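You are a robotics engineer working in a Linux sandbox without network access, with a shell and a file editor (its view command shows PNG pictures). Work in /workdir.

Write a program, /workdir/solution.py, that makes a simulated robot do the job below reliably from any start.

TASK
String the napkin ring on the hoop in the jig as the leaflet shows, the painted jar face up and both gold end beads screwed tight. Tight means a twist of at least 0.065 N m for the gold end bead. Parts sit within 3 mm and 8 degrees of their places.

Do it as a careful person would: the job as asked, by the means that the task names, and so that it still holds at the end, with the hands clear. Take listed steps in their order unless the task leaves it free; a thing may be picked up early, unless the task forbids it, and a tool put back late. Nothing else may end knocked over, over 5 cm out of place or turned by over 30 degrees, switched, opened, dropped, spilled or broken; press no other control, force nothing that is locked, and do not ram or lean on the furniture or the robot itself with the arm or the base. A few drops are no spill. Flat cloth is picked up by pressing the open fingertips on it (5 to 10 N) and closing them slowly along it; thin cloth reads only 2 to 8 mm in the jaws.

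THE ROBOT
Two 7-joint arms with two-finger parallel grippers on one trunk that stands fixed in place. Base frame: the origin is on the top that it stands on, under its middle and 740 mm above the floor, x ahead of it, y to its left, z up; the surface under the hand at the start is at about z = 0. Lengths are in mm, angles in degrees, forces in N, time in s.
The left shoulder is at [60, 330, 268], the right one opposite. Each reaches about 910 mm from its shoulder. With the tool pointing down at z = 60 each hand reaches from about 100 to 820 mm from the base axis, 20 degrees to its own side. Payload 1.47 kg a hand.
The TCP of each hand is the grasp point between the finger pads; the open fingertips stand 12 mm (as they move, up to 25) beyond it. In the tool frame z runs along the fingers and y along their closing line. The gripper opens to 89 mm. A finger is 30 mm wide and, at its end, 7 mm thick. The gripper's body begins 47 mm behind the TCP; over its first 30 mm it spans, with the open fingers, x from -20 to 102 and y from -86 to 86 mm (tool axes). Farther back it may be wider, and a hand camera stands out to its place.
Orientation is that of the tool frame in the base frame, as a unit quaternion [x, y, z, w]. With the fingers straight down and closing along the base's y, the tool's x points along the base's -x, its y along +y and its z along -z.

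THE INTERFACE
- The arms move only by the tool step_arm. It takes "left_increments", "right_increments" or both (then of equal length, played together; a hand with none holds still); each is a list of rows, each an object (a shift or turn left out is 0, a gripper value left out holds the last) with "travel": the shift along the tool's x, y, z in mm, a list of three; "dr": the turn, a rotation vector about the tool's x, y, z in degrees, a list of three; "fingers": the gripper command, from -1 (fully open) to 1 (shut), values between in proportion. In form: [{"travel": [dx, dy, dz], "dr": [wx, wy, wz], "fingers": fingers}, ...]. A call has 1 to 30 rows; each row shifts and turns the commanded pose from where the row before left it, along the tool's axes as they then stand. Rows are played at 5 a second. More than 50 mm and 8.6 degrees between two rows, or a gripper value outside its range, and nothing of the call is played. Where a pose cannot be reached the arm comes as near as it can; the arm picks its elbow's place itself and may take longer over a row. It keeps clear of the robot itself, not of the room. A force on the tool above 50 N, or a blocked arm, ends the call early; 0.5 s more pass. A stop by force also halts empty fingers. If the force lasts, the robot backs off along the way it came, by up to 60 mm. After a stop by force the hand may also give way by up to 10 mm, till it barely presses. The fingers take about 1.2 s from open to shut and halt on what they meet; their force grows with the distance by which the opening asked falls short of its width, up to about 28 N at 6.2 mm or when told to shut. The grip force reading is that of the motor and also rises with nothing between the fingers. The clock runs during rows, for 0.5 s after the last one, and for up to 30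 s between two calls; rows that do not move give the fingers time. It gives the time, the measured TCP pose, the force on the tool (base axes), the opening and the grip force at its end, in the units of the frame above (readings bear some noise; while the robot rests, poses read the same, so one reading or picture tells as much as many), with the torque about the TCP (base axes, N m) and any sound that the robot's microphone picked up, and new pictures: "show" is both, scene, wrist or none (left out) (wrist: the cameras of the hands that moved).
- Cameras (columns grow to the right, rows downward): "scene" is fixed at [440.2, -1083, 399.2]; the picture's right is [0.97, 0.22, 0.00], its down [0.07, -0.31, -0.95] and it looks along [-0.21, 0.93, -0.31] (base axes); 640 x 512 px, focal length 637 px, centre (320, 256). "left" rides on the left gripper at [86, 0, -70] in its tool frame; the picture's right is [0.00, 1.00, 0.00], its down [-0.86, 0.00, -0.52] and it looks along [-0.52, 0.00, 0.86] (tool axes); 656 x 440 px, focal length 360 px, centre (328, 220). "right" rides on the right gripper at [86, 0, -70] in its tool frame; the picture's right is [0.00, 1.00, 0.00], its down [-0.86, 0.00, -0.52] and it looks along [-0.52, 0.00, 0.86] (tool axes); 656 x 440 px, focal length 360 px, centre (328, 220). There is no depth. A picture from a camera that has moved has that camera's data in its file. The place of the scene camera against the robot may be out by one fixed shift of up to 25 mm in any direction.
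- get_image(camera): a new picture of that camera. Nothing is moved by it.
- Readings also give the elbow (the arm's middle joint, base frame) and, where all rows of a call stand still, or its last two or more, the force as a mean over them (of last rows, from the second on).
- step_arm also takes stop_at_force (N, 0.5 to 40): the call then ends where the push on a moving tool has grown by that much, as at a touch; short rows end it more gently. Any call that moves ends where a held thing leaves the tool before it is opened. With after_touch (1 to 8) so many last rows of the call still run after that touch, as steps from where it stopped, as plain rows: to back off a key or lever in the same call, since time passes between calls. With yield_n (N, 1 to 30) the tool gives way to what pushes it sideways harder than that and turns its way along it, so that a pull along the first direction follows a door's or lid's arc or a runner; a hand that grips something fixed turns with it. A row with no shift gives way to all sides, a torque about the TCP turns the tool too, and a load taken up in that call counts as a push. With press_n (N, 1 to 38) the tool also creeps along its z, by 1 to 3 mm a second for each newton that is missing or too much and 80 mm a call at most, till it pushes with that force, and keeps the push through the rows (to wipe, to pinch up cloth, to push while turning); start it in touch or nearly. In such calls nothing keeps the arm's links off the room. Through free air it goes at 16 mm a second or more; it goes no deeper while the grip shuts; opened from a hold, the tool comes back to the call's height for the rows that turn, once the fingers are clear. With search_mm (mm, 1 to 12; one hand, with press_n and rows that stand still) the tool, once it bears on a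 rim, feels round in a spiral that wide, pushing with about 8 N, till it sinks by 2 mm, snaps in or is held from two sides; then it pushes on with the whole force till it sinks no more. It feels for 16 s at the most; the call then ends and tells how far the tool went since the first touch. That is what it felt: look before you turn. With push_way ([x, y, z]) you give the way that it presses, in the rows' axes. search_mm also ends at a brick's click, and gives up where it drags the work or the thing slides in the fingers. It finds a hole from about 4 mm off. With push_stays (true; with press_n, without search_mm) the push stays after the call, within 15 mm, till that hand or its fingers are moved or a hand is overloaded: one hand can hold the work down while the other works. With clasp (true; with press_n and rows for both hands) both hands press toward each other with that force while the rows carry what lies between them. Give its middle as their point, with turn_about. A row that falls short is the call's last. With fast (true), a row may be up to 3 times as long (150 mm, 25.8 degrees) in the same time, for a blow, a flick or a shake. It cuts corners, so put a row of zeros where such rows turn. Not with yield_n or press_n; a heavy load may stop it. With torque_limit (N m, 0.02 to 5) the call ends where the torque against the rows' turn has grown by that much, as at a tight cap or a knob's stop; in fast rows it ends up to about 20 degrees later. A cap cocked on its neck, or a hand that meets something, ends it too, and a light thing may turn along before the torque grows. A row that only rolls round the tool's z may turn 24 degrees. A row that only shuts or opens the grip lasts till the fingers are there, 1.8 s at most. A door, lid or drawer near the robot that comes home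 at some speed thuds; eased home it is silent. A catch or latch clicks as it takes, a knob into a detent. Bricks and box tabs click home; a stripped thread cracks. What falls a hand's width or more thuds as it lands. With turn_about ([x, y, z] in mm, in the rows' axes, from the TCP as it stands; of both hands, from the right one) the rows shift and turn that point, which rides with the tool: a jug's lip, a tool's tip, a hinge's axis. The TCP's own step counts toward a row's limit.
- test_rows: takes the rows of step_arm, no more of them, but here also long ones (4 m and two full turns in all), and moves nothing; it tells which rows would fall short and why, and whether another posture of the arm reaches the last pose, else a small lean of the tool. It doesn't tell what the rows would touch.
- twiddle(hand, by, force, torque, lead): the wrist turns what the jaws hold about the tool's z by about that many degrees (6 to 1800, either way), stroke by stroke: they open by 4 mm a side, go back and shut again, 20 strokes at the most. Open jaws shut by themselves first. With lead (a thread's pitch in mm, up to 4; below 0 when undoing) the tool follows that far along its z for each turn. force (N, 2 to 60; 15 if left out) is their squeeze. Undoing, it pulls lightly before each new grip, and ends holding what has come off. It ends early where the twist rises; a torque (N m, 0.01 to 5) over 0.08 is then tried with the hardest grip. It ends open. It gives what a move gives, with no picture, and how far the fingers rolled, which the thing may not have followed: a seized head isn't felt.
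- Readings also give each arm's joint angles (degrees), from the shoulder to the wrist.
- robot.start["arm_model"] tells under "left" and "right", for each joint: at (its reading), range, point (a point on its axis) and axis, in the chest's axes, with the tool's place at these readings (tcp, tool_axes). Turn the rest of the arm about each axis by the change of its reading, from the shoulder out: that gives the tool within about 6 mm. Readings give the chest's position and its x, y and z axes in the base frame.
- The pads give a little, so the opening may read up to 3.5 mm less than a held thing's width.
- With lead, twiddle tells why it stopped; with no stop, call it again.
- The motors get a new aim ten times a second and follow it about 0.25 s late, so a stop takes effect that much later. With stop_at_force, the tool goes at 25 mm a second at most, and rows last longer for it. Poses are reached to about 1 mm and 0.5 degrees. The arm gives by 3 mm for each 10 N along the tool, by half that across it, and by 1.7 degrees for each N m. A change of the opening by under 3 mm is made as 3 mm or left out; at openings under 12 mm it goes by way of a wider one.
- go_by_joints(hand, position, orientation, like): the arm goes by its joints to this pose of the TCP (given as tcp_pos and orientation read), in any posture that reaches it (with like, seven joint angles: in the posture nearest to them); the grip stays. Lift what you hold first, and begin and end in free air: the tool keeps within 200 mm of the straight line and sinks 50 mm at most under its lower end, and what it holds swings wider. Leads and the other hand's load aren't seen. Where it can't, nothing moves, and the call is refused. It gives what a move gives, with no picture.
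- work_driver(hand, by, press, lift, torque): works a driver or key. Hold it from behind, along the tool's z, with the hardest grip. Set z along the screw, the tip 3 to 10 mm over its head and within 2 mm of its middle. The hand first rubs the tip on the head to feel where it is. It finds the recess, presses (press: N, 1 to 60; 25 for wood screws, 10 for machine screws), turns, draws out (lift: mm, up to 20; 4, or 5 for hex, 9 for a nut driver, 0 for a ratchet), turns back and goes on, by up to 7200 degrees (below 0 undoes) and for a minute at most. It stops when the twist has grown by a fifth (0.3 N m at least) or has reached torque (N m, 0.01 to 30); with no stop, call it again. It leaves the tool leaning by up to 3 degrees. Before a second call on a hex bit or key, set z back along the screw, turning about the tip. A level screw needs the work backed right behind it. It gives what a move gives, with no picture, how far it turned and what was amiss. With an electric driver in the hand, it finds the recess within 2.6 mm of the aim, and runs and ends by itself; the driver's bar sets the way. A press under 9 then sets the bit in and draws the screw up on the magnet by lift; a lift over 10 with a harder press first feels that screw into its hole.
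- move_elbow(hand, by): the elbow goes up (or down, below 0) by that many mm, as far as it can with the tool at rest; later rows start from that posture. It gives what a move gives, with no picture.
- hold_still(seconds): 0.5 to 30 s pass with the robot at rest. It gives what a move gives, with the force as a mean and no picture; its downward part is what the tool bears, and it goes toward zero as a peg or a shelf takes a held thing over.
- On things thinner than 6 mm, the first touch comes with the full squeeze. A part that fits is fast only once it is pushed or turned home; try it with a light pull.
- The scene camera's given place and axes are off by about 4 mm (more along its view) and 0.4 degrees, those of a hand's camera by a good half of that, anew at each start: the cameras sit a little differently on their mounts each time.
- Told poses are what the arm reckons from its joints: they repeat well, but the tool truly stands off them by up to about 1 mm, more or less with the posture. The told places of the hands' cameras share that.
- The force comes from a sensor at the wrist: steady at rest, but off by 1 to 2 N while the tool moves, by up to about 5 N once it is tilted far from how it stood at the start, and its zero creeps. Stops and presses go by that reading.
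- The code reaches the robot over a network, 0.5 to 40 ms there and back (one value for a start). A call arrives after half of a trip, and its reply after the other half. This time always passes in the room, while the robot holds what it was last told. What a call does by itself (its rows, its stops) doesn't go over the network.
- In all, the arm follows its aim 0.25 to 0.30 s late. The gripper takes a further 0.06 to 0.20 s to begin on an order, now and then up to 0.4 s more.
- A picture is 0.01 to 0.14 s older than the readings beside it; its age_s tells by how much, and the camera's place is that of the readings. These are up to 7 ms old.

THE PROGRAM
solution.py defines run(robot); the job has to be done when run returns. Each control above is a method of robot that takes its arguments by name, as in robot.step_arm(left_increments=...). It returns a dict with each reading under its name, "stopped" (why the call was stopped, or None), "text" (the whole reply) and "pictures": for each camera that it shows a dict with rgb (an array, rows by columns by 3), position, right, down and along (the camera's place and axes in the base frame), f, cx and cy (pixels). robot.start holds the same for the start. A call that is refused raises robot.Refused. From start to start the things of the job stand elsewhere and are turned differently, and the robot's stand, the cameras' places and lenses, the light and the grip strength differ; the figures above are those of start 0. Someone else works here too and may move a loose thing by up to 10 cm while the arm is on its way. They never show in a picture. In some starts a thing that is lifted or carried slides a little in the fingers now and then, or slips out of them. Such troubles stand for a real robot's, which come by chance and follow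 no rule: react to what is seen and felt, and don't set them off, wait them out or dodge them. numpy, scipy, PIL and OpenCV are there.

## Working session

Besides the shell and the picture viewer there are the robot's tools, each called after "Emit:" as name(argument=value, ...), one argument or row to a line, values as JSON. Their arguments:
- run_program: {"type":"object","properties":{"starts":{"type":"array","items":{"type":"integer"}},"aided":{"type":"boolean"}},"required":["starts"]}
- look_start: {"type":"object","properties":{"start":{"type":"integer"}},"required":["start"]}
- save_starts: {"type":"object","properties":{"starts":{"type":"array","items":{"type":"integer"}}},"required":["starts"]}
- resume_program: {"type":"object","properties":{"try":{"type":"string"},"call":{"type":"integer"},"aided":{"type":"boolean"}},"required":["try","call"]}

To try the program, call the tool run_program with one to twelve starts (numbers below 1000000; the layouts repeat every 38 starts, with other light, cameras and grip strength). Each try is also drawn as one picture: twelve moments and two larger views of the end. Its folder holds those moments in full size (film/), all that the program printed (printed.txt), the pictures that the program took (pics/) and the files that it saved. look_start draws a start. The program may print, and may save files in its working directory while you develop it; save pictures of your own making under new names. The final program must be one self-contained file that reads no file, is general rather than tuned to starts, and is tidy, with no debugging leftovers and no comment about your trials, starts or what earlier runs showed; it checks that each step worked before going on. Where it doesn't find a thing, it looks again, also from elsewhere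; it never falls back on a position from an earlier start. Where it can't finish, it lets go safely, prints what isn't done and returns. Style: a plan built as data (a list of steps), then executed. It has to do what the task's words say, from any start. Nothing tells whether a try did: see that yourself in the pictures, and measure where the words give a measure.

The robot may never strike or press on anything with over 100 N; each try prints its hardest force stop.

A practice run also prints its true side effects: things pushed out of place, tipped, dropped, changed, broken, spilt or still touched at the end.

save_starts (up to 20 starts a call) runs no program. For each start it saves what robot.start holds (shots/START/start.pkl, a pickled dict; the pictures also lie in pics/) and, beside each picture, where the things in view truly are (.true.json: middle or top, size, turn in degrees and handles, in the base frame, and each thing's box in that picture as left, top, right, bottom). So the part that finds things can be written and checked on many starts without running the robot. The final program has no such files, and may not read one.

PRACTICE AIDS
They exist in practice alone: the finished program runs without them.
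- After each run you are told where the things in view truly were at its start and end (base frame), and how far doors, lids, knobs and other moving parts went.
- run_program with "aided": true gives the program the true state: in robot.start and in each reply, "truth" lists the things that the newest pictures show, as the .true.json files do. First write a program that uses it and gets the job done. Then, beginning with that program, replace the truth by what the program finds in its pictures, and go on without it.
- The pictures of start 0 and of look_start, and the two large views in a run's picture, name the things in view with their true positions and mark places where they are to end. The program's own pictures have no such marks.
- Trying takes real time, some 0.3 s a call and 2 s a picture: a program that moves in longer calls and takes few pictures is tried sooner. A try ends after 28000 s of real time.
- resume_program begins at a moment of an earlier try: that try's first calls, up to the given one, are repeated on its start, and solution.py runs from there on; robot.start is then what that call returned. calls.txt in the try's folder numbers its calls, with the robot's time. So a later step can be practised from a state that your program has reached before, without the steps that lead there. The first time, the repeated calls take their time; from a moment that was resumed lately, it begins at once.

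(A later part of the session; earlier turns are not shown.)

```bash
cd /workdir && cat src/e_bench.py src/f_hands.py
```

```text
# ---------------------------------------------------------------- the bench and what lies on it

# Where the left camera stands for the survey (x, y), with the tool's yaw and lean; the right one mirrors it.
SURVEY = [(400, 440, -150, 25), (560, 290, -170, 31), (720, 110, 170, 31),
          (470, 60, 180, 25), (320, 130, -160, 10), (250, 60, -170, 20)]


# Heights of a part's middle (of the medallion's top) over what it stands on, and in its place on the hoop.
MIDDLE = {"blue": 8.0, "white": 8.0, "gold": 5.4, "medallion": THICKNESS}
SEAT = {"blue": 45.8, "white": 62.3, "medallion": 74.8, "gold": 82.1}
PEG = 22.0


@dataclass(eq=False)
class Part:
    """A loose part. hole is the way that a bead's hole opens, once it has been inspected."""
    kind: str
    at: np.ndarray
    hole: np.ndarray = None
    yaw: float = 0.0

    def balls(self):
        if self.kind != "medallion":
            return balls(self.at, RADIUS[self.kind] + 2 * (self.hole is None))
        points = np.vstack([ring(24) * 25, ring(12) * 15, [[0, 0, 0]], grid([-38, -32, 32, 38], [-3, 3], [0])])
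        return balls(Frame(self.at, self.yaw).place(points - 2.5 * UP), 4)


def tilt(kind, hole):
    """How far a bead is from standing as it has to on a post."""
    off = angle(hole, -UP)
    return off if kind == "gold" else np.minimum(off, 180 - off)


def shown_from(way):
    """How well each of WAYS on a ball shows to a camera that stands this way from it."""
    return np.clip((WAYS @ way - 0.35) / 0.25, 0, 1)


class Bench:
    """Both arms, and what is known of the things before them."""

    def __init__(self, robot):
        self.room = Room()
        self.arms = [Arm(robot, side, self.room) for side in ("left", "right")]
        self.arms[0].other, self.arms[1].other = self.arms[::-1]
        self.jig = self.tips = self.ground = None
        self.parts, self.surveys, self.mounted = [], 0, False

    def get_ready(self):
        """Takes both hands above all that stands on the table, each to its rest."""
        self.room.level = 285
        for arm in self.arms:
            if arm.aim[0][2] < 330:
                arm.shift(np.r_[arm.aim[0][:2], 330], pace=30)
        for arm in self.arms:
            arm.park()

    def overview(self):
        """Pictures of the whole table from above, each time from somewhat different places."""
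        offset, views = turn("z", 140 * self.surveys)[:, 0] * 45 * (self.surveys > 0), []
        self.surveys += 1
        for arm in sorted(self.arms, key=lambda arm: arm.parked):
            shots = []
            for x, y, yaw, lean in SURVEY:
                R = tool_axes(arm.sign * yaw, lean)
                with suppress(Trouble):
                    arm.go(np.array([x, arm.sign * y, 435.0]) + offset - R @ CAMERA_AT, R, OPEN)
                    shots.append((arm.picture(), *arm.pose(), arm.opening()))
            if not arm.mount.known and not (shots and arm.mount.calibrate([shot[0] for shot in shots])):
                raise Trouble(f"the {arm.side} camera doesn't show its fingers")
            views += [arm.mount.view(*shot) for shot in shots]
        if len(views) < len(SURVEY):
            raise Trouble("the table can't be looked at")
        robot = [np.vstack([ring(12) * 70 + arm.kinematics.shoulder * [1, 1, z] for z in (0, 1.2)]) for arm in self.arms]
        robot += [np.vstack([ring(12) * 55, ring(12) * 55 + 40 * UP]), grid([-110, 85], [-30, 30], [75, 105])]
        for view, body in itertools.product(views, robot):
            view.hide(body)
        return views

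    def hoop(self, covered):
        """The posts with their beads, and with the medallion where they are covered, as an obstacle."""
        top = Part("medallion", self.jig.at + SEAT["medallion"] * UP, yaw=self.jig.yaw)
        return np.vstack([rod(tip - 40 * UP, tip, 9) for tip in self.tips] + [top.balls()] * covered)

    def survey(self):
        """Finds the leaflet, the jig, the boards and the loose parts."""
        self.read_overview(self.overview())
        self.room.stale = False

    def read_overview(self, views):
        def hide(corners):
            for view in views:
                view.hide(corners)

        stand, score = find_stand(views)
        if score < 0.9:
            raise Trouble("the leaflet isn't in sight")
        if self.jig is None:
            jig, score = find_jig(Chart(views, 3.0))
            if score < 0.7:
                raise Trouble("the jig isn't in sight")
            self.jig, self.tips = jig, jig.place(POSTS)
        stand.yaw += 180 * (stand.local(self.jig.at)[1] > 0)
        slope = grid(np.linspace(-210, 210, 30), np.linspace(0, 1, 21))
        faces = [np.outer(slope[:, 0], [1, 0, 0]) + [0, y, 0] + np.outer(slope[:, 1], [0, 38.5 - y, 265]) for y in (-90, 90)]
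        things = {"trunk": trunk(), "leaflet": balls(stand.place(np.vstack(faces)), 14),
                  "jig": np.vstack([balls(self.jig.place(block((-49, -18, 0), (49, 18, 30), 5)), 6),
                                    balls(self.jig.place(grid([-66, -58, 58, 66], [-8, 0, 8], [0])), 5)]),
                  "hoop": self.hoop(self.mounted)}
        hide(stand.place(STAND * [1.04, 1.08, 1.04]))
        hide(self.jig.place(grid([-50, 50], [-19, 19], [0, 31])))
        for tip in self.tips:
            hide(tip + grid([-10, 10], [-10, 10], [-50, 8]))

        if self.mounted:
            hide(self.jig.at + SEAT["medallion"] * UP + ring(16) * 33)
        chart, fine = Chart(views, 3.0), Chart(views, 2.0)
        depth, self.ground = find_table(fine)
        taken, found = fine.inside(self.jig, 73, 18) | (depth == 0), []
        for foot, radius in [(np.zeros(3), 58)] + [(arm.kinematics.shoulder * [1, 1, 0], 70) for arm in self.arms]:
            taken |= norm(fine.points - foot) < radius
        medallion, score = find_medallion(Chart(views, 3.0))
        if score > 1.0 and not self.mounted:
            found.append((Part("medallion", medallion.at, yaw=medallion.yaw), True))
            hide(medallion.place(np.vstack([ring(16) * 30, grid([-43, 43], [-7, 7], [0])])))
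            taken |= fine.inside(medallion, 44, 8) | fine.inside(medallion, 24, 24)
        for name, (board, score) in find_boards(chart).items():
            (x, y), pegs = BOARDS[name]
            if found and name == "medallion board" and norm(medallion.at - board.at) < 45:
                board.yaw += 90 * np.round((medallion.yaw - board.yaw) / 90)
            if score > 0.45:
                board = fit_board(views, board, x, y)
                things[name] = balls(board.place(block((-x, -y, 0), (x, y, 8), 4)), 4.3)
                things[name + " pegs"] = np.vstack([balls(board.place(pegs + 10 * UP), 5), balls(board.place(pegs + 19 * UP), 4)])
        for kind in RADIUS:
            found += [(Part(kind, at), score > (0.25 if rank < 2 else 0.5))
                      for rank, (at, score) in enumerate(find_beads(fine, kind, taken))]
        self.parts = [part for part, _ in found]
        self.room.things = {**things, **{part: part.balls() for part, likely in found if likely}}
        self.room.level = 20

    def forget(self, part):
        self.parts = [other for other in self.parts if other is not part]
        self.room.things.pop(part, None)

    def note(self, part):
        """Keeps a part's new place, in the stead of whatever was thought to lie there."""
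        for other in self.parts:
            if other is part or norm(other.at - part.at) < 11:
                self.forget(other)
        self.parts.insert(0, part)
        self.room.things[part] = part.balls()

    def look_at(self, point, gain, own):
        """A close view of a point, from the open side that gain rates highest; None where no side gains."""
        options = []
        for azimuth, rise, distance in grid(np.arange(0, 360, 20), (22, 35, 50, 65, 85), (140, 190, 250)):
            way = turn("z", azimuth) @ turn("y", -rise)[:, 0]
            R = tool_axes(azimuth + 180, rise + CAMERA_TILT - 90)
            worth = gain(way) * np.sqrt(140 / distance)
            for arm in self.arms:
                change = angle(R[:, 1], arm.aim[1][:, 1]) / 1800 + 0.3 * arm.parked
                span = norm((point - arm.kinematics.shoulder)[:2])
                options.append((worth * (1 - change - abs(span - 420) / 1000), arm, point + distance * way, R))
        cloud, boxes = self.room.cloud([own]), hand_boxes(OPEN)
        for worth, arm, eye, R in sorted(options, key=lambda option: -option[0]):
            if worth <= 0:
                break
            p = eye - R @ CAMERA_AT
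            if in_sight(cloud, eye, point, 5) and min(arm.hand_gap(p, R, boxes, arm.obstacles(), self.room.level)) > 14:
                posture, strain = arm.posture(p, R)
                if strain < 4.5 and not arm.mishaps_near(p, R):
                    with suppress(Trouble):
                        arm.travel(posture, OPEN)
                        return arm.look()
        return None

    def views_round(self, point, own, most, lowest=-0.6):
        """Yields a growing list of close views of a point, each from the side that adds most to those before."""
        unseen, views = (WAYS[:, 2] > lowest) * 1.0, []
        for _ in range(most):
            view = self.look_at(point, lambda way: unseen @ shown_from(way), own)
            if view is None:
                return
            unseen *= 1 - 0.85 * shown_from(-view.way_to(point))
            views.append(view)
            yield views

    def inspect(self, bead):
        """Looks at a bead from several sides for its place and its hole; tells whether it is there."""
        kind, at, surfaces = bead.kind, None, []
        for views in self.views_round(bead.at, bead, 8 if kind == "gold" else 5):
            if at is None:
                spot, _ = spot_ball(views, kind, np.r_[bead.at[:2], 15], (15, 15, 11))
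                spot, clarity = spot_ball(views, kind, spot, (6, 6, 4))
                if clarity < 0.6 or len(views) > 4:
                    break
                if clarity < 1 or len(views) < 2 or not RADIUS[kind] - 3 < spot[2] < 32:
                    continue
                at = spot
            at = fit_ball(views, kind, at, (1, 1, 1))[0]
            surfaces += [surface(view, kind, at) for view in views[len(surfaces):]]
            hole, clarity = (-UP, 1) if kind != "gold" and abs(at[2] - PEG) < 2.5 else find_hole(surfaces, kind)
            if clarity >= 1 and len(views) > 1 + (kind == "gold"):
                break
        if at is None:
            self.forget(bead)
            return False
        upright = tilt(kind, hole) < 30 or kind == "gold" and clarity < 1
        levels = np.r_[np.array([0, 8]) + (MIDDLE[kind] if upright else RADIUS[kind] - 0.6), PEG]
        level = levels[np.argmin(np.abs(levels - at[2]))]
        if abs(level - at[2]) < 2.5:
            at = fit_ball(views, kind, np.r_[at[:2], level], (1, 1, 0.02))[0]
        bead.at, bead.hole = at, -UP if upright else hole
        self.note(bead)
        return True

    def inspect_medallion(self, medallion):
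        """Looks at the medallion from two sides for its place and its turn; tells whether it is there."""
        views = [[], *self.views_round(medallion.at, medallion, 2, lowest=0.3)][-1]
        share = 0
        if len(views) == 2:
            frame, _ = find_medallion(Chart(views, 1.5, medallion.at[:2] + [[-66], [66]]))
            changes = grid([0], [0], [-2, 2], [0], [0], np.arange(0, 180, 15))
            x, share = fit_medallion(views, np.r_[frame.at, 0, 0, frame.yaw], (3, 3, 4, 5, 5, 8), changes)
        if share < 0.5:
            self.forget(medallion)
            return False
        medallion.at, medallion.yaw = x[:3], x[5]
        self.note(medallion)
        return True


# ---------------------------------------------------------------- taking parts and putting them down

WIDTH = {"blue": 17.0, "white": 17.0, "gold": 13.3, "medallion": 57.6}  # the opening with the part held
AJAR = {"blue": 30.0, "white": 30.0, "gold": 25.0, "medallion": 74.0}  # the opening for passing round it
TIP_GAP = 1.8  # how far the fingertips stay above what a part stands on
HOVER = 58.0  # how far the TCP stays above the posts between them
STROKE = 120.0  # the turn of one stroke of screwing


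@dataclass
class Hold:
    """A way to hold a part: with which arm and tool axes, and where in the tool frame the part then is.
    lean is the tool's lean for putting it down again; direct, whether it may go to the hoop as it is,
    and goal the tool axes for that."""
    part: Part
    arm: Arm
    R: np.ndarray
    at: np.ndarray
    lean: float = 0.0
    direct: bool = True
    goal: np.ndarray = None


def grips(kind):
    """Places for a bead between the pads, each with the leans that keep the fingers off the table."""
    tip, inset = tip_reach(WIDTH[kind]), 3.5 if kind == "gold" else 4.5
    return [(np.array([0, 0, tip + TIP_GAP - MIDDLE[kind]]), np.array([0.0])),
            (np.array([inset - 15, 0, tip - inset]), np.array([-5.0, 8, 20, 35, 50, 60, 70])),
            (np.array([15 - inset, 0, tip - inset]), np.array([-25.0, -12, 0]))]


def approach(point, at, R):
    """Stops that lead the hand to where a point lies at a given place of the tool frame."""
    p = point - R @ at
    return [p + 18 * UP - 40 * R[:, 2], p + 18 * UP, p]


def cheapest(options, effort):
    """Of options (cost, choice), the choice with the least sum of cost and effort; None if none can be done."""
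    best, least = None, np.inf
    for cost, choice in sorted(options, key=lambda option: option[0]):
        if cost > least - 1:
            break
        total = cost + effort(choice)
        if total < least:
            best, least = choice, total
    return best


class Hands(Bench):
    """Takes parts up, and puts them down where they can be taken better."""

    def __init__(self, robot):
        super().__init__(robot)
        self.hold = None

    def post_stops(self, arm, R, kind, post):
        """Two places with room for the hand from which the camera sees a post past what is held."""
        cloud, boxes = arm.obstacles(["hoop"]), hand_boxes(AJAR[kind])
        pairs = [self.tips[post] + HOVER * UP + np.outer(sides, R[:, 1]) for sides in ((-45, 45), (80, 18), (-80, -18))]
        return max(pairs, key=lambda pair: min(10, *(arm.hand_gap(p, R, boxes, cloud, 0)[0] for p in pair)))

    def post_effort(self, arm, R, kind, posts):
        stops = [stop for post in posts for stop in self.post_stops(arm, R, kind, post)]
        low = np.r_[self.tips[posts].mean(0)[:2], SEAT[kind] + 17]
        rolls = np.linspace(0, STROKE, 5) if kind == "gold" else [0]
        poses = [(stop, R) for stop in stops] + [(low, R @ turn("z", roll)) for roll in rolls]
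        return arm.effort(poses, AJAR[kind], ["hoop"])

    def post_axes(self, kind, post):
        """For each arm that is fit to bring a bead to a post, the easiest tool axes for that."""
        axes = tool_axes(np.arange(0, 360, 20))
        efforts = np.array([[self.post_effort(arm, R, kind, [post]) for R in axes] for arm in self.arms])
        if np.isinf(efforts.min()):
            raise Trouble("no hand can get at the post")
        return {arm: axes[np.argmin(row)] for arm, row in zip(self.arms, efforts) if row.min() < efforts.min() + 3}

    def hold_effort(self, hold):
        part = hold.part
        without = [part] + list(BOARDS) * bool(part.at[2] > 11)
        poses = [(stop, hold.R) for stop in approach(part.at, hold.at, hold.R)]
        return hold.arm.effort(poses, AJAR[part.kind], without)

    def bead_hold(self, bead, arms):
        """The best hold for a bead: one that takes it to the hoop with one of these arms, or else rights it most."""
        options = []
        if bead.kind == "gold" and not self.mounted and norm(bead.at - self.jig.at) < 80:
            arms = []  # the medallion would come to lie over it
        for arm, (at, leans) in itertools.product(self.arms, grips(bead.kind)):
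            for lean, yaw in grid(leans, heading(bead.hole) + np.arange(0, 360, 15)):
                R = tool_axes(yaw, lean)
                tilts = tilt(bead.kind, tool_axes(yaw, leans) @ (bead.hole @ R))
                costs = np.where(tilts < 22, 10 + tilts / 6, 20 + tilts / 8) + (abs(lean) + abs(leans)) / 70 + (at[0] != 0)
                direct = at[0] == 0 and tilts[0] < 1 and arm in arms
                hold = Hold(bead, arm, R, at, leans[np.argmin(costs)], direct)
                options.append(((0 if direct else costs.min()) + 0.5 * arm.parked, hold))
        hold = cheapest(options, self.hold_effort)
        if hold is None:
            raise Trouble(f"no hand can get at the {bead.kind} bead")
        return hold

    def sight(self, part, view):
        """Measures a part's place anew, just before it is taken."""
        if part.kind == "medallion":
            x, share = fit_medallion([view], np.r_[part.at, 0, 0, part.yaw], (2, 2, 0.5, 2, 2, 3), [0])
            at, there = x[:3], share > 0.5 and abs(x[5] - part.yaw) < 5
        else:
            at, clarity = spot_ball([view], part.kind, part.at, (6, 6, 0))
            at, there = fit_ball([view], part.kind, at, (1, 1, 0.1))[0], clarity > 0.75
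        if not there or norm(at - part.at) > 4:
            self.room.stale = True
            raise Trouble(f"the {part.kind} part is no longer where it was")
        part.at = at

    def take(self, hold):
        """Looks at a part once more, grips it and lifts it."""
        part, arm, R = hold.part, hold.arm, hold.R
        arm.go(approach(part.at, hold.at, R)[0], R, AJAR[part.kind])
        self.sight(part, arm.look())
        out, above, down = approach(part.at, hold.at, R)
        try:
            arm.glide(out, above, pace=12, stop_at_force=8)
            if arm.feel(down, pace=1.5):
                if arm.aim[0][2] > down[2] + 2:
                    raise Trouble(f"the fingers touched something by the {part.kind} part")
                arm.glide(arm.aim[0] + UP)
            arm.fingers(0)
            if abs(arm.opening() - WIDTH[part.kind]) > 2.5:
                arm.fingers(AJAR[part.kind])
                raise Trouble(f"the fingers didn't close on the {part.kind} part")
            hold.at = (part.at - arm.pose()[0]) @ R * [1, 0, 1]
            self.hold = hold
            half = np.array([43, 29, 5]) if part.kind == "medallion" else RADIUS[part.kind]
            arm.load = np.array([[hold.at - half, hold.at + half]])
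            self.forget(part)
        except Trouble:
            arm.mishaps.append((out, R))
            part.hole = None
            raise
        finally:
            arm.shift(above, out, pace=8)
        self.check_hold()

    def check_hold(self):
        hold = self.hold
        if abs(hold.arm.opening() - WIDTH[hold.part.kind]) > 3.5:
            raise Trouble(f"the {hold.part.kind} part has slipped in the fingers")

    def let_go(self):
        hold, self.hold = self.hold, None
        hold.arm.load = hold.arm.load[:0]
        hold.arm.fingers(AJAR[hold.part.kind])

    def free_spots(self, arm):
        """Places on the table with room all round, within easy reach, and their costs."""
        cloud = np.vstack([self.room.cloud()] + [other.column() for other in self.arms])
        room = np.array([(norm(cloud[:, :2] - spot[:2]) - cloud[:, 3]).min() for spot in self.ground])
        worker = min(self.arms, key=lambda other: abs(norm((self.jig.at - other.kinematics.shoulder)[:2]) - 450))
        costs = np.maximum(130 - room, 0) / 12 + norm(self.ground - self.jig.at) / 250
        for each in (arm, worker):
            costs += ((norm((self.ground - each.kinematics.shoulder)[:, :2]) - 430) / 170) ** 2
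        best = np.argsort(np.where(room > 55, costs, np.inf))[:24:2]
        return zip(self.ground[best], costs[best])

    def put_down(self):
        """Sets what is held on a free spot of the table."""
        hold = self.hold
        part, arm, kind = hold.part, hold.arm, hold.part.kind
        rise = RADIUS.get(kind, 8) * UP

        def effort(choice):
            spot, R = choice
            return arm.effort([(stop, R) for stop in approach(spot + rise, hold.at, R)], AJAR[kind])

        choice = cheapest([(cost, (spot, tool_axes(yaw, hold.lean)))
                           for spot, cost in self.free_spots(arm) for yaw in range(0, 360, 30)], effort)
        if choice is None:
            raise Trouble("there is no free spot within reach")
        spot, R = choice
        out, above, down = approach(spot + rise, hold.at, R)
        arm.go(out, R)
        arm.glide(above, pace=10)
        arm.feel(down - 10 * UP, pace=0.8)
        self.let_go()
        self.note(Part(kind, spot + MIDDLE[kind] * UP, yaw=heading(R[:, 0])))
        arm.glide(above, out, pace=8)

    def recover(self):
        """Frees the hands after a step has failed."""
        if self.hold:
            self.hold.arm.fingers(0)
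            if self.hold.arm.opening() > 5:
                self.put_down()
            else:
                self.let_go()
                self.room.stale = True

    def loose(self, kind, known=()):
        """The likeliest loose part of a kind, inspected. Faint traces count only right after a survey."""
        fresh = self.room.stale
        if fresh:
            self.survey()
        for part in [part for part in self.parts if part.kind == kind and part not in known
                     and (fresh or part in self.room.things)]:
            if part in self.parts and (self.inspect_medallion(part) if kind == "medallion" else
                                       part.hole is not None or self.inspect(part)):
                if all(norm(part.at - other.at) > 11 for other in known):
                    return part
        self.room.stale = True
        raise Trouble(f"no {kind} part is to be seen")

    def set_out(self, kind, posts):
        """Direct holds for a bead for each post. Beads that lie badly are first righted on a free spot."""
        holds = []
        for post in posts:
            arms = self.post_axes(kind, post)
            for _ in range(6):
                hold = self.bead_hold(self.loose(kind, [hold.part for hold in holds]), arms)
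                if hold.direct:
                    hold.goal = arms[hold.arm]
                    holds.append(hold)
                    break
                self.take(hold)
                self.put_down()
            else:
                raise Trouble(f"the {kind} bead won't stand upright")
        return holds
```

```bash
cd /workdir && cat src/g_job.py src/z_dev.py dry.py
```

```text
# ---------------------------------------------------------------- the job

TIGHT = 0.1  # N m
NUDGES = np.vstack([[0, 0, 0], 1.3 * ring(4)[[0, 2, 1, 3]]])


class Job(Hands):
    """The steps of the job, and their checks."""

    def __init__(self, robot):
        super().__init__(robot)
        self.unchecked = None  # the arm and the tool axes of a try at the hoop whose outcome hasn't been seen yet

    def views_of_post(self, arm, R, kind, post):
        first, second = self.post_stops(arm, R, kind, post)
        opening = None if self.hold else AJAR[kind]
        if norm(arm.aim[0] - first) > 150 or angle(arm.aim[1][:, 0], R[:, 0]) > 1 or arm.aim[0][2] < first[2] - 1:
            arm.go(first, R, opening)
        elif opening:
            arm.fingers(opening)
        views = []
        for stop in (first, second):
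            arm.glide(stop, pace=30)
            views.append(arm.look())
        return views

    def fit_top(self, views, spread):
        """The place of the medallion on the hoop as six numbers, and the share of its outline that shows."""
        guess = np.r_[self.tips.mean(0)[:2], SEAT["medallion"], 0, 0, heading(self.tips[1] - self.tips[0])]
        return fit_medallion(views, guess, spread, grid([-2, 2], [-2, 2], [0], [0], [0], [0]))

    def find_post(self, arm, R, kind, post):
        """Measures where a post's tip stands, with the hand that is to bring a part to it."""
        views = self.views_of_post(arm, R, kind, post)
        if kind == "gold":
            # The tip hardly shows in its eyelet, which has play round it: the eyelet counts half.
            x, share = self.fit_top(views, (2, 2, 0.1, 1, 0.3, 1))
            if share < 0.4:
                raise Trouble("the medallion doesn't show in its place")
            at, axes = placed(x)
            self.tips[post, :2] = (self.tips[post] + at + axes @ EYELETS[post])[:2] / 2
        else:
            tip, score = spot_post(views, self.tips[post], 72 if kind == "medallion" else 64)
            if score < 0.2:
                raise Trouble("the post doesn't show")
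            self.tips[post] = tip
        return self.tips[post].copy()

    def lower(self, point, at):
        """Lowers what is held down the post, or both posts, at a point. Where it lands on a tip, it tries beside."""
        arm, kind = self.hold.arm, self.hold.part.kind
        R = arm.aim[1]
        self.unchecked = arm, R
        for nudge in NUDGES:
            on_tip = point + MIDDLE[kind] * UP - R @ (at + nudge)
            seat = np.r_[on_tip[:2], SEAT[kind] - R[2] @ at]
            arm.glide(on_tip + 10 * UP, on_tip + 4 * UP, pace=10)
            touched = arm.feel(seat - 4 * UP, pace=0.8)
            self.check_hold()
            if touched and arm.pose()[0][2] < (seat[2] + on_tip[2]) / 2:
                return
            arm.glide(on_tip + 10 * UP, pace=4)
        raise Trouble(f"the {kind} part doesn't go down the post")

    def leave(self, arm):
        arm.glide(np.r_[arm.aim[0][:2], self.tips[0][2] + HOVER], pace=10)

    def thread(self, kind, post):
        """Brings a bead down a post; a gold one also gets its first twist."""
        hold, = self.set_out(kind, [post])
        arm, R = hold.arm, hold.goal
        self.take(hold)
        tip = self.find_post(arm, R, kind, post)
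        arm.glide(tip + HOVER * UP, pace=30)
        self.check_hold()
        view = arm.look().within(*arm.pose())
        at = fit_ball([view], kind, spot_ball([view], kind, hold.at, (8, 0, 0))[0], (1, 0.3, 0.1))[0]
        if norm(at - hold.at) > 2.2:
            raise Trouble(f"the {kind} bead has slid in the fingers")
        at = (at + hold.at) / 2
        self.lower(tip, at)
        if kind == "gold":
            arm.swing(R @ turn("z", STROKE), pace=6, about=at * [1, 1, 0], torque_limit=TIGHT)
        self.let_go()
        self.leave(arm)

    def threaded(self, kind, post):
        """Whether a bead shows in its seat."""
        seat = np.r_[self.tips[post][:2], SEAT[kind]]
        at, clarity = spot_ball(self.views_of_post(*self.unchecked, kind, post), kind, seat, (4, 4, 6))
        return clarity > 0.85 and norm(at - seat) < 4.5

    def mount(self):
        """Brings the medallion down both posts, turned no more than it has to be."""
        part = self.loose("medallion")
        yaw = part.yaw + wrap(self.jig.yaw - part.yaw, 180)
        depth = min(7.0, part.at[2] - 8 * (part.at[2] > 9) - 0.8)
        at = np.array([0, 0, tip_reach(WIDTH["medallion"]) - depth])
        options = [(5 * (flip > 0), Hold(part, arm, tool_axes(part.yaw + side), at, goal=tool_axes(yaw + side + flip)))
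                   for arm in self.arms for side in (0, 180) for flip in (0, 180)]
        hold = cheapest(options, lambda hold: self.hold_effort(hold) + self.post_effort(hold.arm, hold.goal, "medallion", [0, 1]))
        if hold is None:
            raise Trouble("no hand can take the medallion to the hoop")
        arm, R = hold.arm, hold.goal
        self.take(hold)
        tips = np.array([self.find_post(arm, R, "medallion", post) for post in (0, 1)])
        if abs(norm(tips[1] - tips[0]) - 70) > 1.5:
            raise Trouble("the posts don't show at their distance")
        arm.glide(tips.mean(0) + HOVER * UP, pace=30)
        self.check_hold()
        p, R = arm.pose()
        changes = grid([-3, 0, 3], [0], [-3, 0], [0], [-8, 0, 8], [0])
        changes[:, :3] = changes[:, :1] * R[:, 0] + changes[:, 2:3] * UP
        x, share = fit_medallion([arm.look()], np.r_[p + R @ hold.at, 0, 0, heading(R[:, 0])], (3, 3, 3, 1, 6, 4), changes)
        if share < 0.5 or abs(x[4]) > 12:
            raise Trouble("the medallion has slid in the fingers")
        at, axes = placed(x * [1, 1, 1, 0, 1, 1])
        arm.swing(turn("z", x[5] + wrap(heading(tips[1] - tips[0]) - x[5], 180)) @ axes.T @ R)
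        self.lower(tips.mean(0), (at - p) @ R)
        self.room.things["hoop"] = self.hoop(True)
        self.let_go()
        self.leave(arm)

    def on_hoop(self):
        """Whether the medallion shows in its seat, face up."""
        views = [[], *self.views_round(self.jig.at + SEAT["medallion"] * UP, "hoop", 2, lowest=0.6)][-1]
        if not views:
            raise Trouble("the hoop can't be looked at")
        x, share = self.fit_top(views, (2, 2, 2, 4, 2, 2))
        seated = bool(share > 0.56 and abs(x[2] - SEAT["medallion"]) < 3.5 and norm(x[3:5]) < 8)
        self.mounted |= seated
        return seated

    @contextmanager
    def at_cap(self, post):
        """Lowers open fingers round the place of a post's gold bead, and afterwards opens and lifts them."""
        arm, R = min(self.post_axes("gold", post).items(), key=lambda choice: choice[0].parked)
        views = self.views_of_post(arm, R, "gold", post)
        seat = np.r_[self.tips[post][:2], SEAT["gold"]]
        at = fit_ball(views, "gold", spot_ball(views, "gold", seat, (2, 2, 1))[0], (1, 1, 0.3))[0]
        down = np.r_[(at + seat)[:2] / 2, SEAT["medallion"] + TIP_GAP + tip_reach(WIDTH["gold"])]
        arm.glide(down + 35 * UP, down + 15 * UP)
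        try:
            if arm.feel(down):
                if arm.aim[0][2] > down[2] + 2:
                    raise Trouble("the fingers touched the hoop")
                arm.glide(arm.aim[0] + 1.5 * UP)
            yield arm
        finally:
            arm.fingers(AJAR["gold"])
            self.leave(arm)

    def capped(self, kind, post):
        """Whether the fingers feel a gold bead on a post."""
        with self.at_cap(post) as arm:
            arm.fingers(WIDTH[kind] - 6)
            return abs(arm.opening() - WIDTH[kind]) < 2.5

    def tighten(self, post):
        """Screws a gold bead down stroke by stroke, till the twist stops two strokes running."""
        with self.at_cap(post) as arm:
            R, was_stopped = arm.aim[1], False
            for _ in range(16):
                arm.fingers(0)
                if abs(arm.opening() - WIDTH["gold"]) > 2.5:
                    raise Trouble("the fingers didn't close on the gold bead")
                stopped = arm.swing(R @ turn("z", STROKE), pace=4, torque_limit=TIGHT)
                if stopped and was_stopped and angle(arm.aim[1][:, 0], R[:, 0]) < 25:
                    return
                was_stopped = stopped
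                arm.fingers(AJAR["gold"])
                arm.swing(R, pace=20)
        raise Trouble("the gold bead doesn't get tight")

    def stand_back(self):
        """Sees that the ring still stands in the jig, and takes both hands to their rests."""
        if not self.on_hoop():
            raise Trouble("the ring doesn't show in the jig")
        self.park()

    def park(self):
        for arm in self.arms:
            with suppress(Trouble):
                arm.park()

    def give_up(self):
        """Sets down what is still held, right where the hand is, and draws the hands back."""
        if self.hold:
            arm = self.hold.arm
            high = arm.aim[0]
            arm.feel(high * [1, 1, 0], pace=1.5)
            self.let_go()
            arm.shift(high)
        self.park()


@dataclass
class Step:
    """What to do, and how to see that it is done; without a check, an action that ends well has checked itself."""
    text: str
    action: callable
    check: callable = None
    arguments: tuple = ()


PLAN = [Step("raise the hands", Job.get_ready),
        Step("find the parts", Job.survey),
        Step("set the gold end beads out clear of the hoop", Job.set_out, None, ("gold", [0, 1])),
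        Step("thread a blue bead on the first post", Job.thread, Job.threaded, ("blue", 0)),
        Step("thread a blue bead on the second post", Job.thread, Job.threaded, ("blue", 1)),
        Step("thread a white bead on the first post", Job.thread, Job.threaded, ("white", 0)),
        Step("thread a white bead on the second post", Job.thread, Job.threaded, ("white", 1)),
        Step("lay the medallion over both posts", Job.mount, Job.on_hoop),
        Step("set a gold end bead on the first post", Job.thread, Job.capped, ("gold", 0)),
        Step("screw the first gold end bead tight", Job.tighten, None, (0,)),
        Step("set a gold end bead on the second post", Job.thread, Job.capped, ("gold", 1)),
        Step("screw the second gold end bead tight", Job.tighten, None, (1,)),
        Step("look the ring over and draw the hands clear", Job.stand_back)]
TRIES = 12


def carry_out(job, step):
    """Tries a step till it is seen to be done; tells whether it is."""
    for _ in range(TRIES):
        try:
            job.recover()
            if job.unchecked:
                done, job.unchecked = step.check(job, *step.arguments), None
                if done:
                    return True
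            step.action(job, *step.arguments)
            if step.check is None:
                return True
        except Trouble as trouble:
            print(f"{step.text}: {trouble}")
    return False


def run(robot):
    job = Job(robot)
    left = list(itertools.dropwhile(lambda step: carry_out(job, step), PLAN))
    if left:
        job.give_up()
        print("Not done: " + "; ".join(step.text for step in left) + ".")
    else:
        print("The napkin ring is strung and both end beads are tight.")


import pickle, time, traceback, functools
np.set_printoptions(suppress=True,linewidth=220,precision=2)
LOG=[]; LAST=[{}]; MOVES=[]; TAG=['']; TRUTH=[[]]; OUT=open('dev.txt','w'); DEPTH=[0]; NOW=[0]; CALLS=[0]
def say(*a): print('%5.0f #%d'%(NOW[0],CALLS[0]),' '*DEPTH[0],*a,file=OUT,flush=True)
def brief(x):
    if isinstance(x,Part): return f"{x.kind}{x.at.round(1)}"+('' if x.hole is None else f" tilt {tilt(x.kind,x.hole):.0f} az {heading(x.hole):.0f}")+(f" yaw {x.yaw:.1f}" if x.yaw else '')
    if isinstance(x,Hold): return f"Hold({brief(x.part)} {x.arm.side} {brief(x.R)} at{x.at.round(1)} then {x.lean} {'direct' if x.direct else 'RESTAGE'})"
    if isinstance(x,Arm): return x.side
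    if isinstance(x,View): return f"v{x.n}"
    if isinstance(x,np.ndarray) and x.shape==(3,3): return f"y{heading(np.cross(x[:,1],UP)):.0f}/l{np.degrees(np.arctan2(x[2,0],-x[2,2])):.0f}"
    if isinstance(x,np.ndarray): return str(x) if x.size<8 else '..'
    if isinstance(x,(list,tuple)): return '('+' '.join(map(brief,x))+')' if len(x)<9 else '..'
    if isinstance(x,(float,np.floating)): return '%.2f'%x
    if isinstance(x,Bench): return ''
    return str(x)
def _picture(self):
    r=self.robot.get_image(camera=self.side); pic=r['pictures'][self.side]
    small=dict(pic); small['rgb']=cv2.imencode('.png',pic['rgb'])[1]
    LOG.append(dict(tag=TAG[0],side=self.side,pic=small,pose=self.pose(),opening=self.opening(),truth=r.get('truth'),mount=self.mount,t=self.reply['t']))
    TRUTH[0]=r.get('truth') or []
    return pic
Arm.picture=_picture
_look=Arm.look
def look(self):
    v=_look(self); v.n=len(LOG)-1; return v
Arm.look=look
def near_truth(p,k=1):
    T=sorted(TRUTH[0],key=lambda t:norm(np.subtract(t['centre'],p)))[:k]
    return ' TRUE '+'; '.join(f"{t['name'][:9]} {[int(c) for c in t['centre']]} y{t['yaw']:.0f} t{t['tilt']}" for t in T) if T else ''
def trace(owner,name,enter=False,extra=None,quiet=False):
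    f=owner[name] if isinstance(owner,dict) else getattr(owner,name)
    @functools.wraps(f)
    def g(*a,**k):
        if HUSH[0]: return f(*a,**k)
        args=' '.join(map(brief,a))
        if enter: say('>',name,args); old=TAG[0]; TAG[0]=name+' '+args
        DEPTH[0]+=enter; HUSH[0]+=quiet
        try: r=f(*a,**k)
        except Trouble as e:
            say('!!',name,e); raise
        finally:
            DEPTH[0]-=enter; HUSH[0]-=quiet
            if enter: TAG[0]=old
        if not enter or r is not None or extra: say('<' if enter else '=',name,'' if enter or quiet else args,'->',brief(r) if name!='surface' else '',extra(r,*a) if extra else '')
        return r
    if isinstance(owner,dict): owner[name]=g
    else: setattr(owner,name,g)
HUSH=[0]; G=globals()
def state(r,arm,*a): return f"p{arm.pose()[0]} F{arm.read('wrist_force')} Mz{arm.read('moment')[2]:.3f} w{arm.opening()} {arm.reply['stopped'] or ''}"
for n in ('spot_ball','fit_ball','spot_post'): trace(G,n)
trace(G,'fit_medallion',extra=lambda r,*a:near_truth(r[0][:3]))
trace(G,'find_hole',quiet=True,extra=lambda r,s,k:f"tilt {tilt(k,r[0]):.0f}")
_surface=surface
def surface(*a):
    HUSH[0]+=1
    try: return _surface(*a)
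    finally: HUSH[0]-=1
trace(Arm,'feel',extra=state); trace(Arm,'swing',extra=lambda r,arm,*a:brief(arm.pose()[1])+' '+state(r,arm))
trace(Job,'survey',True,extra=lambda r,j:' | '.join(brief(p) for p in j.parts)+f" jig {j.jig}")
trace(Job,'inspect',True,extra=lambda r,j,b:brief(b)+near_truth(b.at))
trace(Job,'inspect_medallion',True)
trace(Job,'take',True,extra=lambda r,j,h:state(r,h.arm)+f" at{h.at}")
trace(Job,'find_post',True,extra=lambda r,*a:near_truth(r,0))
trace(Job,'threaded',True,extra=lambda r,j,k,p:near_truth(np.r_[j.tips[p][:2],SEAT[k]])+near_truth(j.jig.at+46*UP))
for n in ('put_down','set_out','thread','mount','on_hoop','tighten','lower','get_ready','capped','stand_back'): trace(Job,n,True)
for s in PLAN:
    s.action=getattr(Job,s.action.__name__); s.check=s.check and getattr(Job,s.check.__name__)
class Spy:
    def __init__(s,r): s.r=r
    def __getattr__(s,n):
        f=getattr(s.r,n)
        if n in('start','Refused'): return f
        def g(**k):
            try: r=f(**k)
            except s.r.Refused as e:
                say('   ## REFUSED',k.get('hand'),np.round(LAST[0].get(str(k.get('hand'))+'_joint angles',0)),'->',np.round(k.get('like',0)),np.round(k.get('position',0)),'w',LAST[0].get(str(k.get('hand'))+'_gripper_width'),str(e)[:60]); raise
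            CALLS[0]+=1; NOW[0]=r.get('t',NOW[0])
            if 'left_joint angles' in r: LAST[0]=r
            if n=='go_by_joints': MOVES.append((NOW[0],k,{x:r[x] for x in r if 'joint' in x or 'width' in x}))
            odd=[l for l in r['text'].split('\n') if any(w in l.lower() for w in('sound','heard','thud','crack','short','leaves','left the','click'))]
            if odd or (r.get('stopped') and not k.get('stop_at_force') and not k.get('torque_limit')): say('   ##',n,r.get('stopped'),odd)
            return r
        return g
_run=run
def run(robot):
    t0=time.time()
    try: _run(Spy(robot))
    except Exception: say(traceback.format_exc()); raise
    finally:
        say('END cpu %.0f real %.0f pics %d'%(time.process_time(),time.time()-t0,len(LOG)))
        for e in LOG: m=e['mount']; e['mount']=(m.at,m.axes,m.table)
        pickle.dump(LOG,open('log.pkl','wb')); pickle.dump(MOVES,open('moves.pkl','wb'))
# kinematic dry run of the whole plan on true layouts: planning failures, effort, legs
import os; os.environ['OMP_NUM_THREADS']=os.environ['OPENBLAS_NUM_THREADS']='1'
exec(open("ld2.py").read())
import json,time,collections
N=int(sys.argv[1]); VERB=len(sys.argv)>2
st=pickle.load(open(f'shots/{N}/start.pkl','rb')); T={}
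for c in ['scene','left','right']:
    for t in json.load(open(f'shots/{N}/pics/000_{c}.true.json'))['things']: T[(t['name'],tuple(t['centre']))]=t
T=list(T.values())
for r in glob.glob('runs/02*_start*/log.pkl'):
    if int(r.split('start')[1].split('/')[0])%38==N:
        D={}
        for e in pickle.load(open(r,'rb'))[:12]:
            for t in e['truth'] or []: D[(t['name'],tuple(t['centre']))]=t
        if len(D)>len(T): T=list(D.values())
        break
if not all(any(w in t['name'] for t in T) for w in ('hoop','jar','leaflet')): print(N,'incomplete'); sys.exit()
for k,z in (('blue',8),('white',8),('gold',6)):
    while sum(t['name'].startswith(k) for t in T)<2:
        C=np.array([t['centre'] for t in T]); G=grid(np.arange(250,600,30),np.arange(-400,401,30),[z]); L=[t for t in T if 'leaflet' in t['name']][0]
        G=G[(np.abs(Frame(np.array(L['centre']),L['yaw']).local(G)[:,:2])>[290,170]).any(1)]
        T.append(dict(name=k+' bead',centre=G[np.argmax(np.minimum(norm(G[:,None]-C).min(1),130))].tolist(),yaw=0,tilt=0))
def named(w): return [t for t in T if w in t['name']]
def fr(t): return Frame(np.r_[t['centre'][:2],0.],t['yaw'])
BE=[dict(kind=t['name'].split()[0],at=np.array(t['centre'],float),hole=turn('z',t['yaw'])@turn('y',t['tilt'])@-UP) for t in T if t['name'].endswith('bead')]
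S=collections.Counter(); NOTES=[]
class Rob:
    start=st
    class Refused(Exception): pass
    def arm(s,side): return j.arms[side=='right']
    def go_by_joints(s,hand,position,like,orientation):
        a=s.arm(hand); S['legs']+=1; S['flip']+=abs(like[4])>100; aim=a.aim; put(a,np.array(like),a.opening()); return dict(a.reply,stopped=None)
    def step_arm(s,turn_about=(0,0,0),**k):
        side='left' if 'left_increments' in k else 'right'; a=s.arm(side); p,R=a.pose(); w=a.opening(); q=a.joints(); aim=a.aim; stopped=None
        for r in k[side+'_increments']:
            p=p+R@r.get('travel',[0,0,0]); R=R@Rotation.from_rotvec(r.get('dr',[0,0,0]),degrees=True).as_matrix()
            if 'fingers' in r: w=max((1-r['fingers'])*OPEN/2,WIDTH[KIND[0]])
        if k.get('torque_limit') and len(k[side+'_increments'])==30: stopped='torque'; p,R=a.pose()
        if k.get('stop_at_force')==3 and j.hold and len(k[side+'_increments'])<30: stopped='touch'; p=p+4*UP
        Q=a.kinematics.inverse(p,R)
        if len(Q): q=Q[np.argmin(norm(Q-q)+3*a.kinematics.strain(Q))]
        else: NOTES.append(f'row out of reach {p.round()}')
        put(a,q,w); a.aim=aim; a.reply.update({side+'_tcp_pos':p,side+'_orientation':Rotation.from_matrix(R).as_quat()}); return dict(a.reply,stopped=stopped)
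KIND=['gold']
class V:
    def __init__(s,at): s.at=at
    def way_to(s,p): return unit(p-s.at)
    def within(s,*a): return s
    def hide(s,*a): pass
Arm.picture=lambda s:S.update(pics=1)
Mount.calibrate=lambda s,p:True
Mount.view=lambda s,pic,p,R,w:V(p+R@CAMERA_AT)
def nearest(kind,at): return min((b for b in BE if b['kind']==kind),key=lambda b:norm(b['at']-at))
def spot_ball(v,k,g,r):
    b=nearest(k,g); LASTB[0]=b; return (b['at'] if norm(b['at']-g)<25 and reach_ok(r) else g),2.0
def reach_ok(r): return r[1]>4
LASTB=[0]
fit_ball=lambda v,k,g,s:(g,1)
surface=lambda *a:0
find_hole=lambda s,k:(LASTB[0]['hole'],0.3 if k=='gold' and tilt(k,LASTB[0]['hole'])<30 else 2)
spot_post=lambda v,g,l:(g,1)
MED=[np.array(named('jar')[0]['centre'])+2*UP,named('jar')[0]['yaw']]
def fit_medallion(v,g,s,c): return (np.r_[MED[0],0,0,MED[1]] if s[2]==4 else np.array(g)),1
class Chart:
    def __init__(s,*a): s.points=np.zeros((1,1,3))
    def inside(s,*a): return np.zeros((1,1),bool)
find_stand=lambda v:(fr(named('leaflet')[0]),2)
find_jig=lambda c:(fr(named('hoop')[0]),2)
find_medallion=lambda c:(Frame(MED[0],MED[1]),2)
def find_boards(c):
    out={n:(fr(named(n)[0]),1) for n in BOARDS if named(n)}
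    return out
fit_board=lambda v,b,x,y:b
find_table=lambda c:(np.ones((1,1)),grid(np.arange(100,760,18),np.arange(-480,381,18),[0]))
find_beads=lambda c,k,t:[(b['at'].copy(),1) for b in BE if b['kind']==k and b['at'][2]<40]
_take=Hands.take
def take(s,h):
    KIND[0]=h.part.kind; S['takes']+=1
    if VERB: print('  take',h.part.kind,h.part.at,h.arm.side,ax(h.R),h.direct,'eff %.1f'%s.hold_effort(h))
    S['worst']=max(S['worst'],round(s.hold_effort(h)))
    _take(s,h)
    if h.part.kind!='medallion': h.b=nearest(h.part.kind,h.part.at); h.local=h.b['hole']@h.R
Hands.take=take
_let=Hands.let_go
def let_go(s):
    h=s.hold; p,R=h.arm.pose(); _let(s)
    if h.part.kind!='medallion':
        h.b['at']=p+R@h.at; h.b['hole']=R@h.local
        if h.b['at'][2]<40:
            h.b['at'][2]=MIDDLE[h.part.kind]
            if tilt(h.part.kind,h.b['hole'])<24: h.b['hole']=-UP
Hands.let_go=let_go
_pa=Job.views_of_post
def vop(s,arm,R,kind,post):
    KIND[0]=kind
    r=_pa(s,arm,R,kind,post); S['post '+arm.side]=max(S['post '+arm.side],round(abs(arm.joints()[4]))); return r
Job.views_of_post=vop
_route=Arm.route
def route(s,g):
    t=time.time()
    try: r=_route(s,g); S['via%d'%min(len(r)-2,3)]+=1; return r
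    except Trouble as e:
        S['noway']+=1
        if VERB: p,R=s.kinematics.forward(g); print('  noway',e,s.side,s.pose()[0].round(),ax(s.pose()[1]),s.joints().round(),'->',p.round(),ax(R),g.round())
        raise
    finally: S['route_s']+=time.time()-t
Arm.route=route
j=Job(Rob())
for a in j.arms: a.reply=dict(a.reply)
import io,contextlib; t0=time.time(); buf=io.StringIO()
with contextlib.redirect_stdout(sys.stdout if VERB else buf):
    left=list(itertools.dropwhile(lambda step:carry_out(j,step),PLAN))
S['route_s']=round(S['route_s'])
print(N,'FAIL '+left[0].text if left else 'ok','%.0fs'%(time.time()-t0),' '.join(f'{k}={v}' for k,v in S.items() if v),dict(collections.Counter(l.split(': ')[-1] for l in buf.getvalue().splitlines())) or '',NOTES[:1] or '',
  '' if len(BE)==8 and named('medallion board') else f'[{len(BE)} beads]')
```

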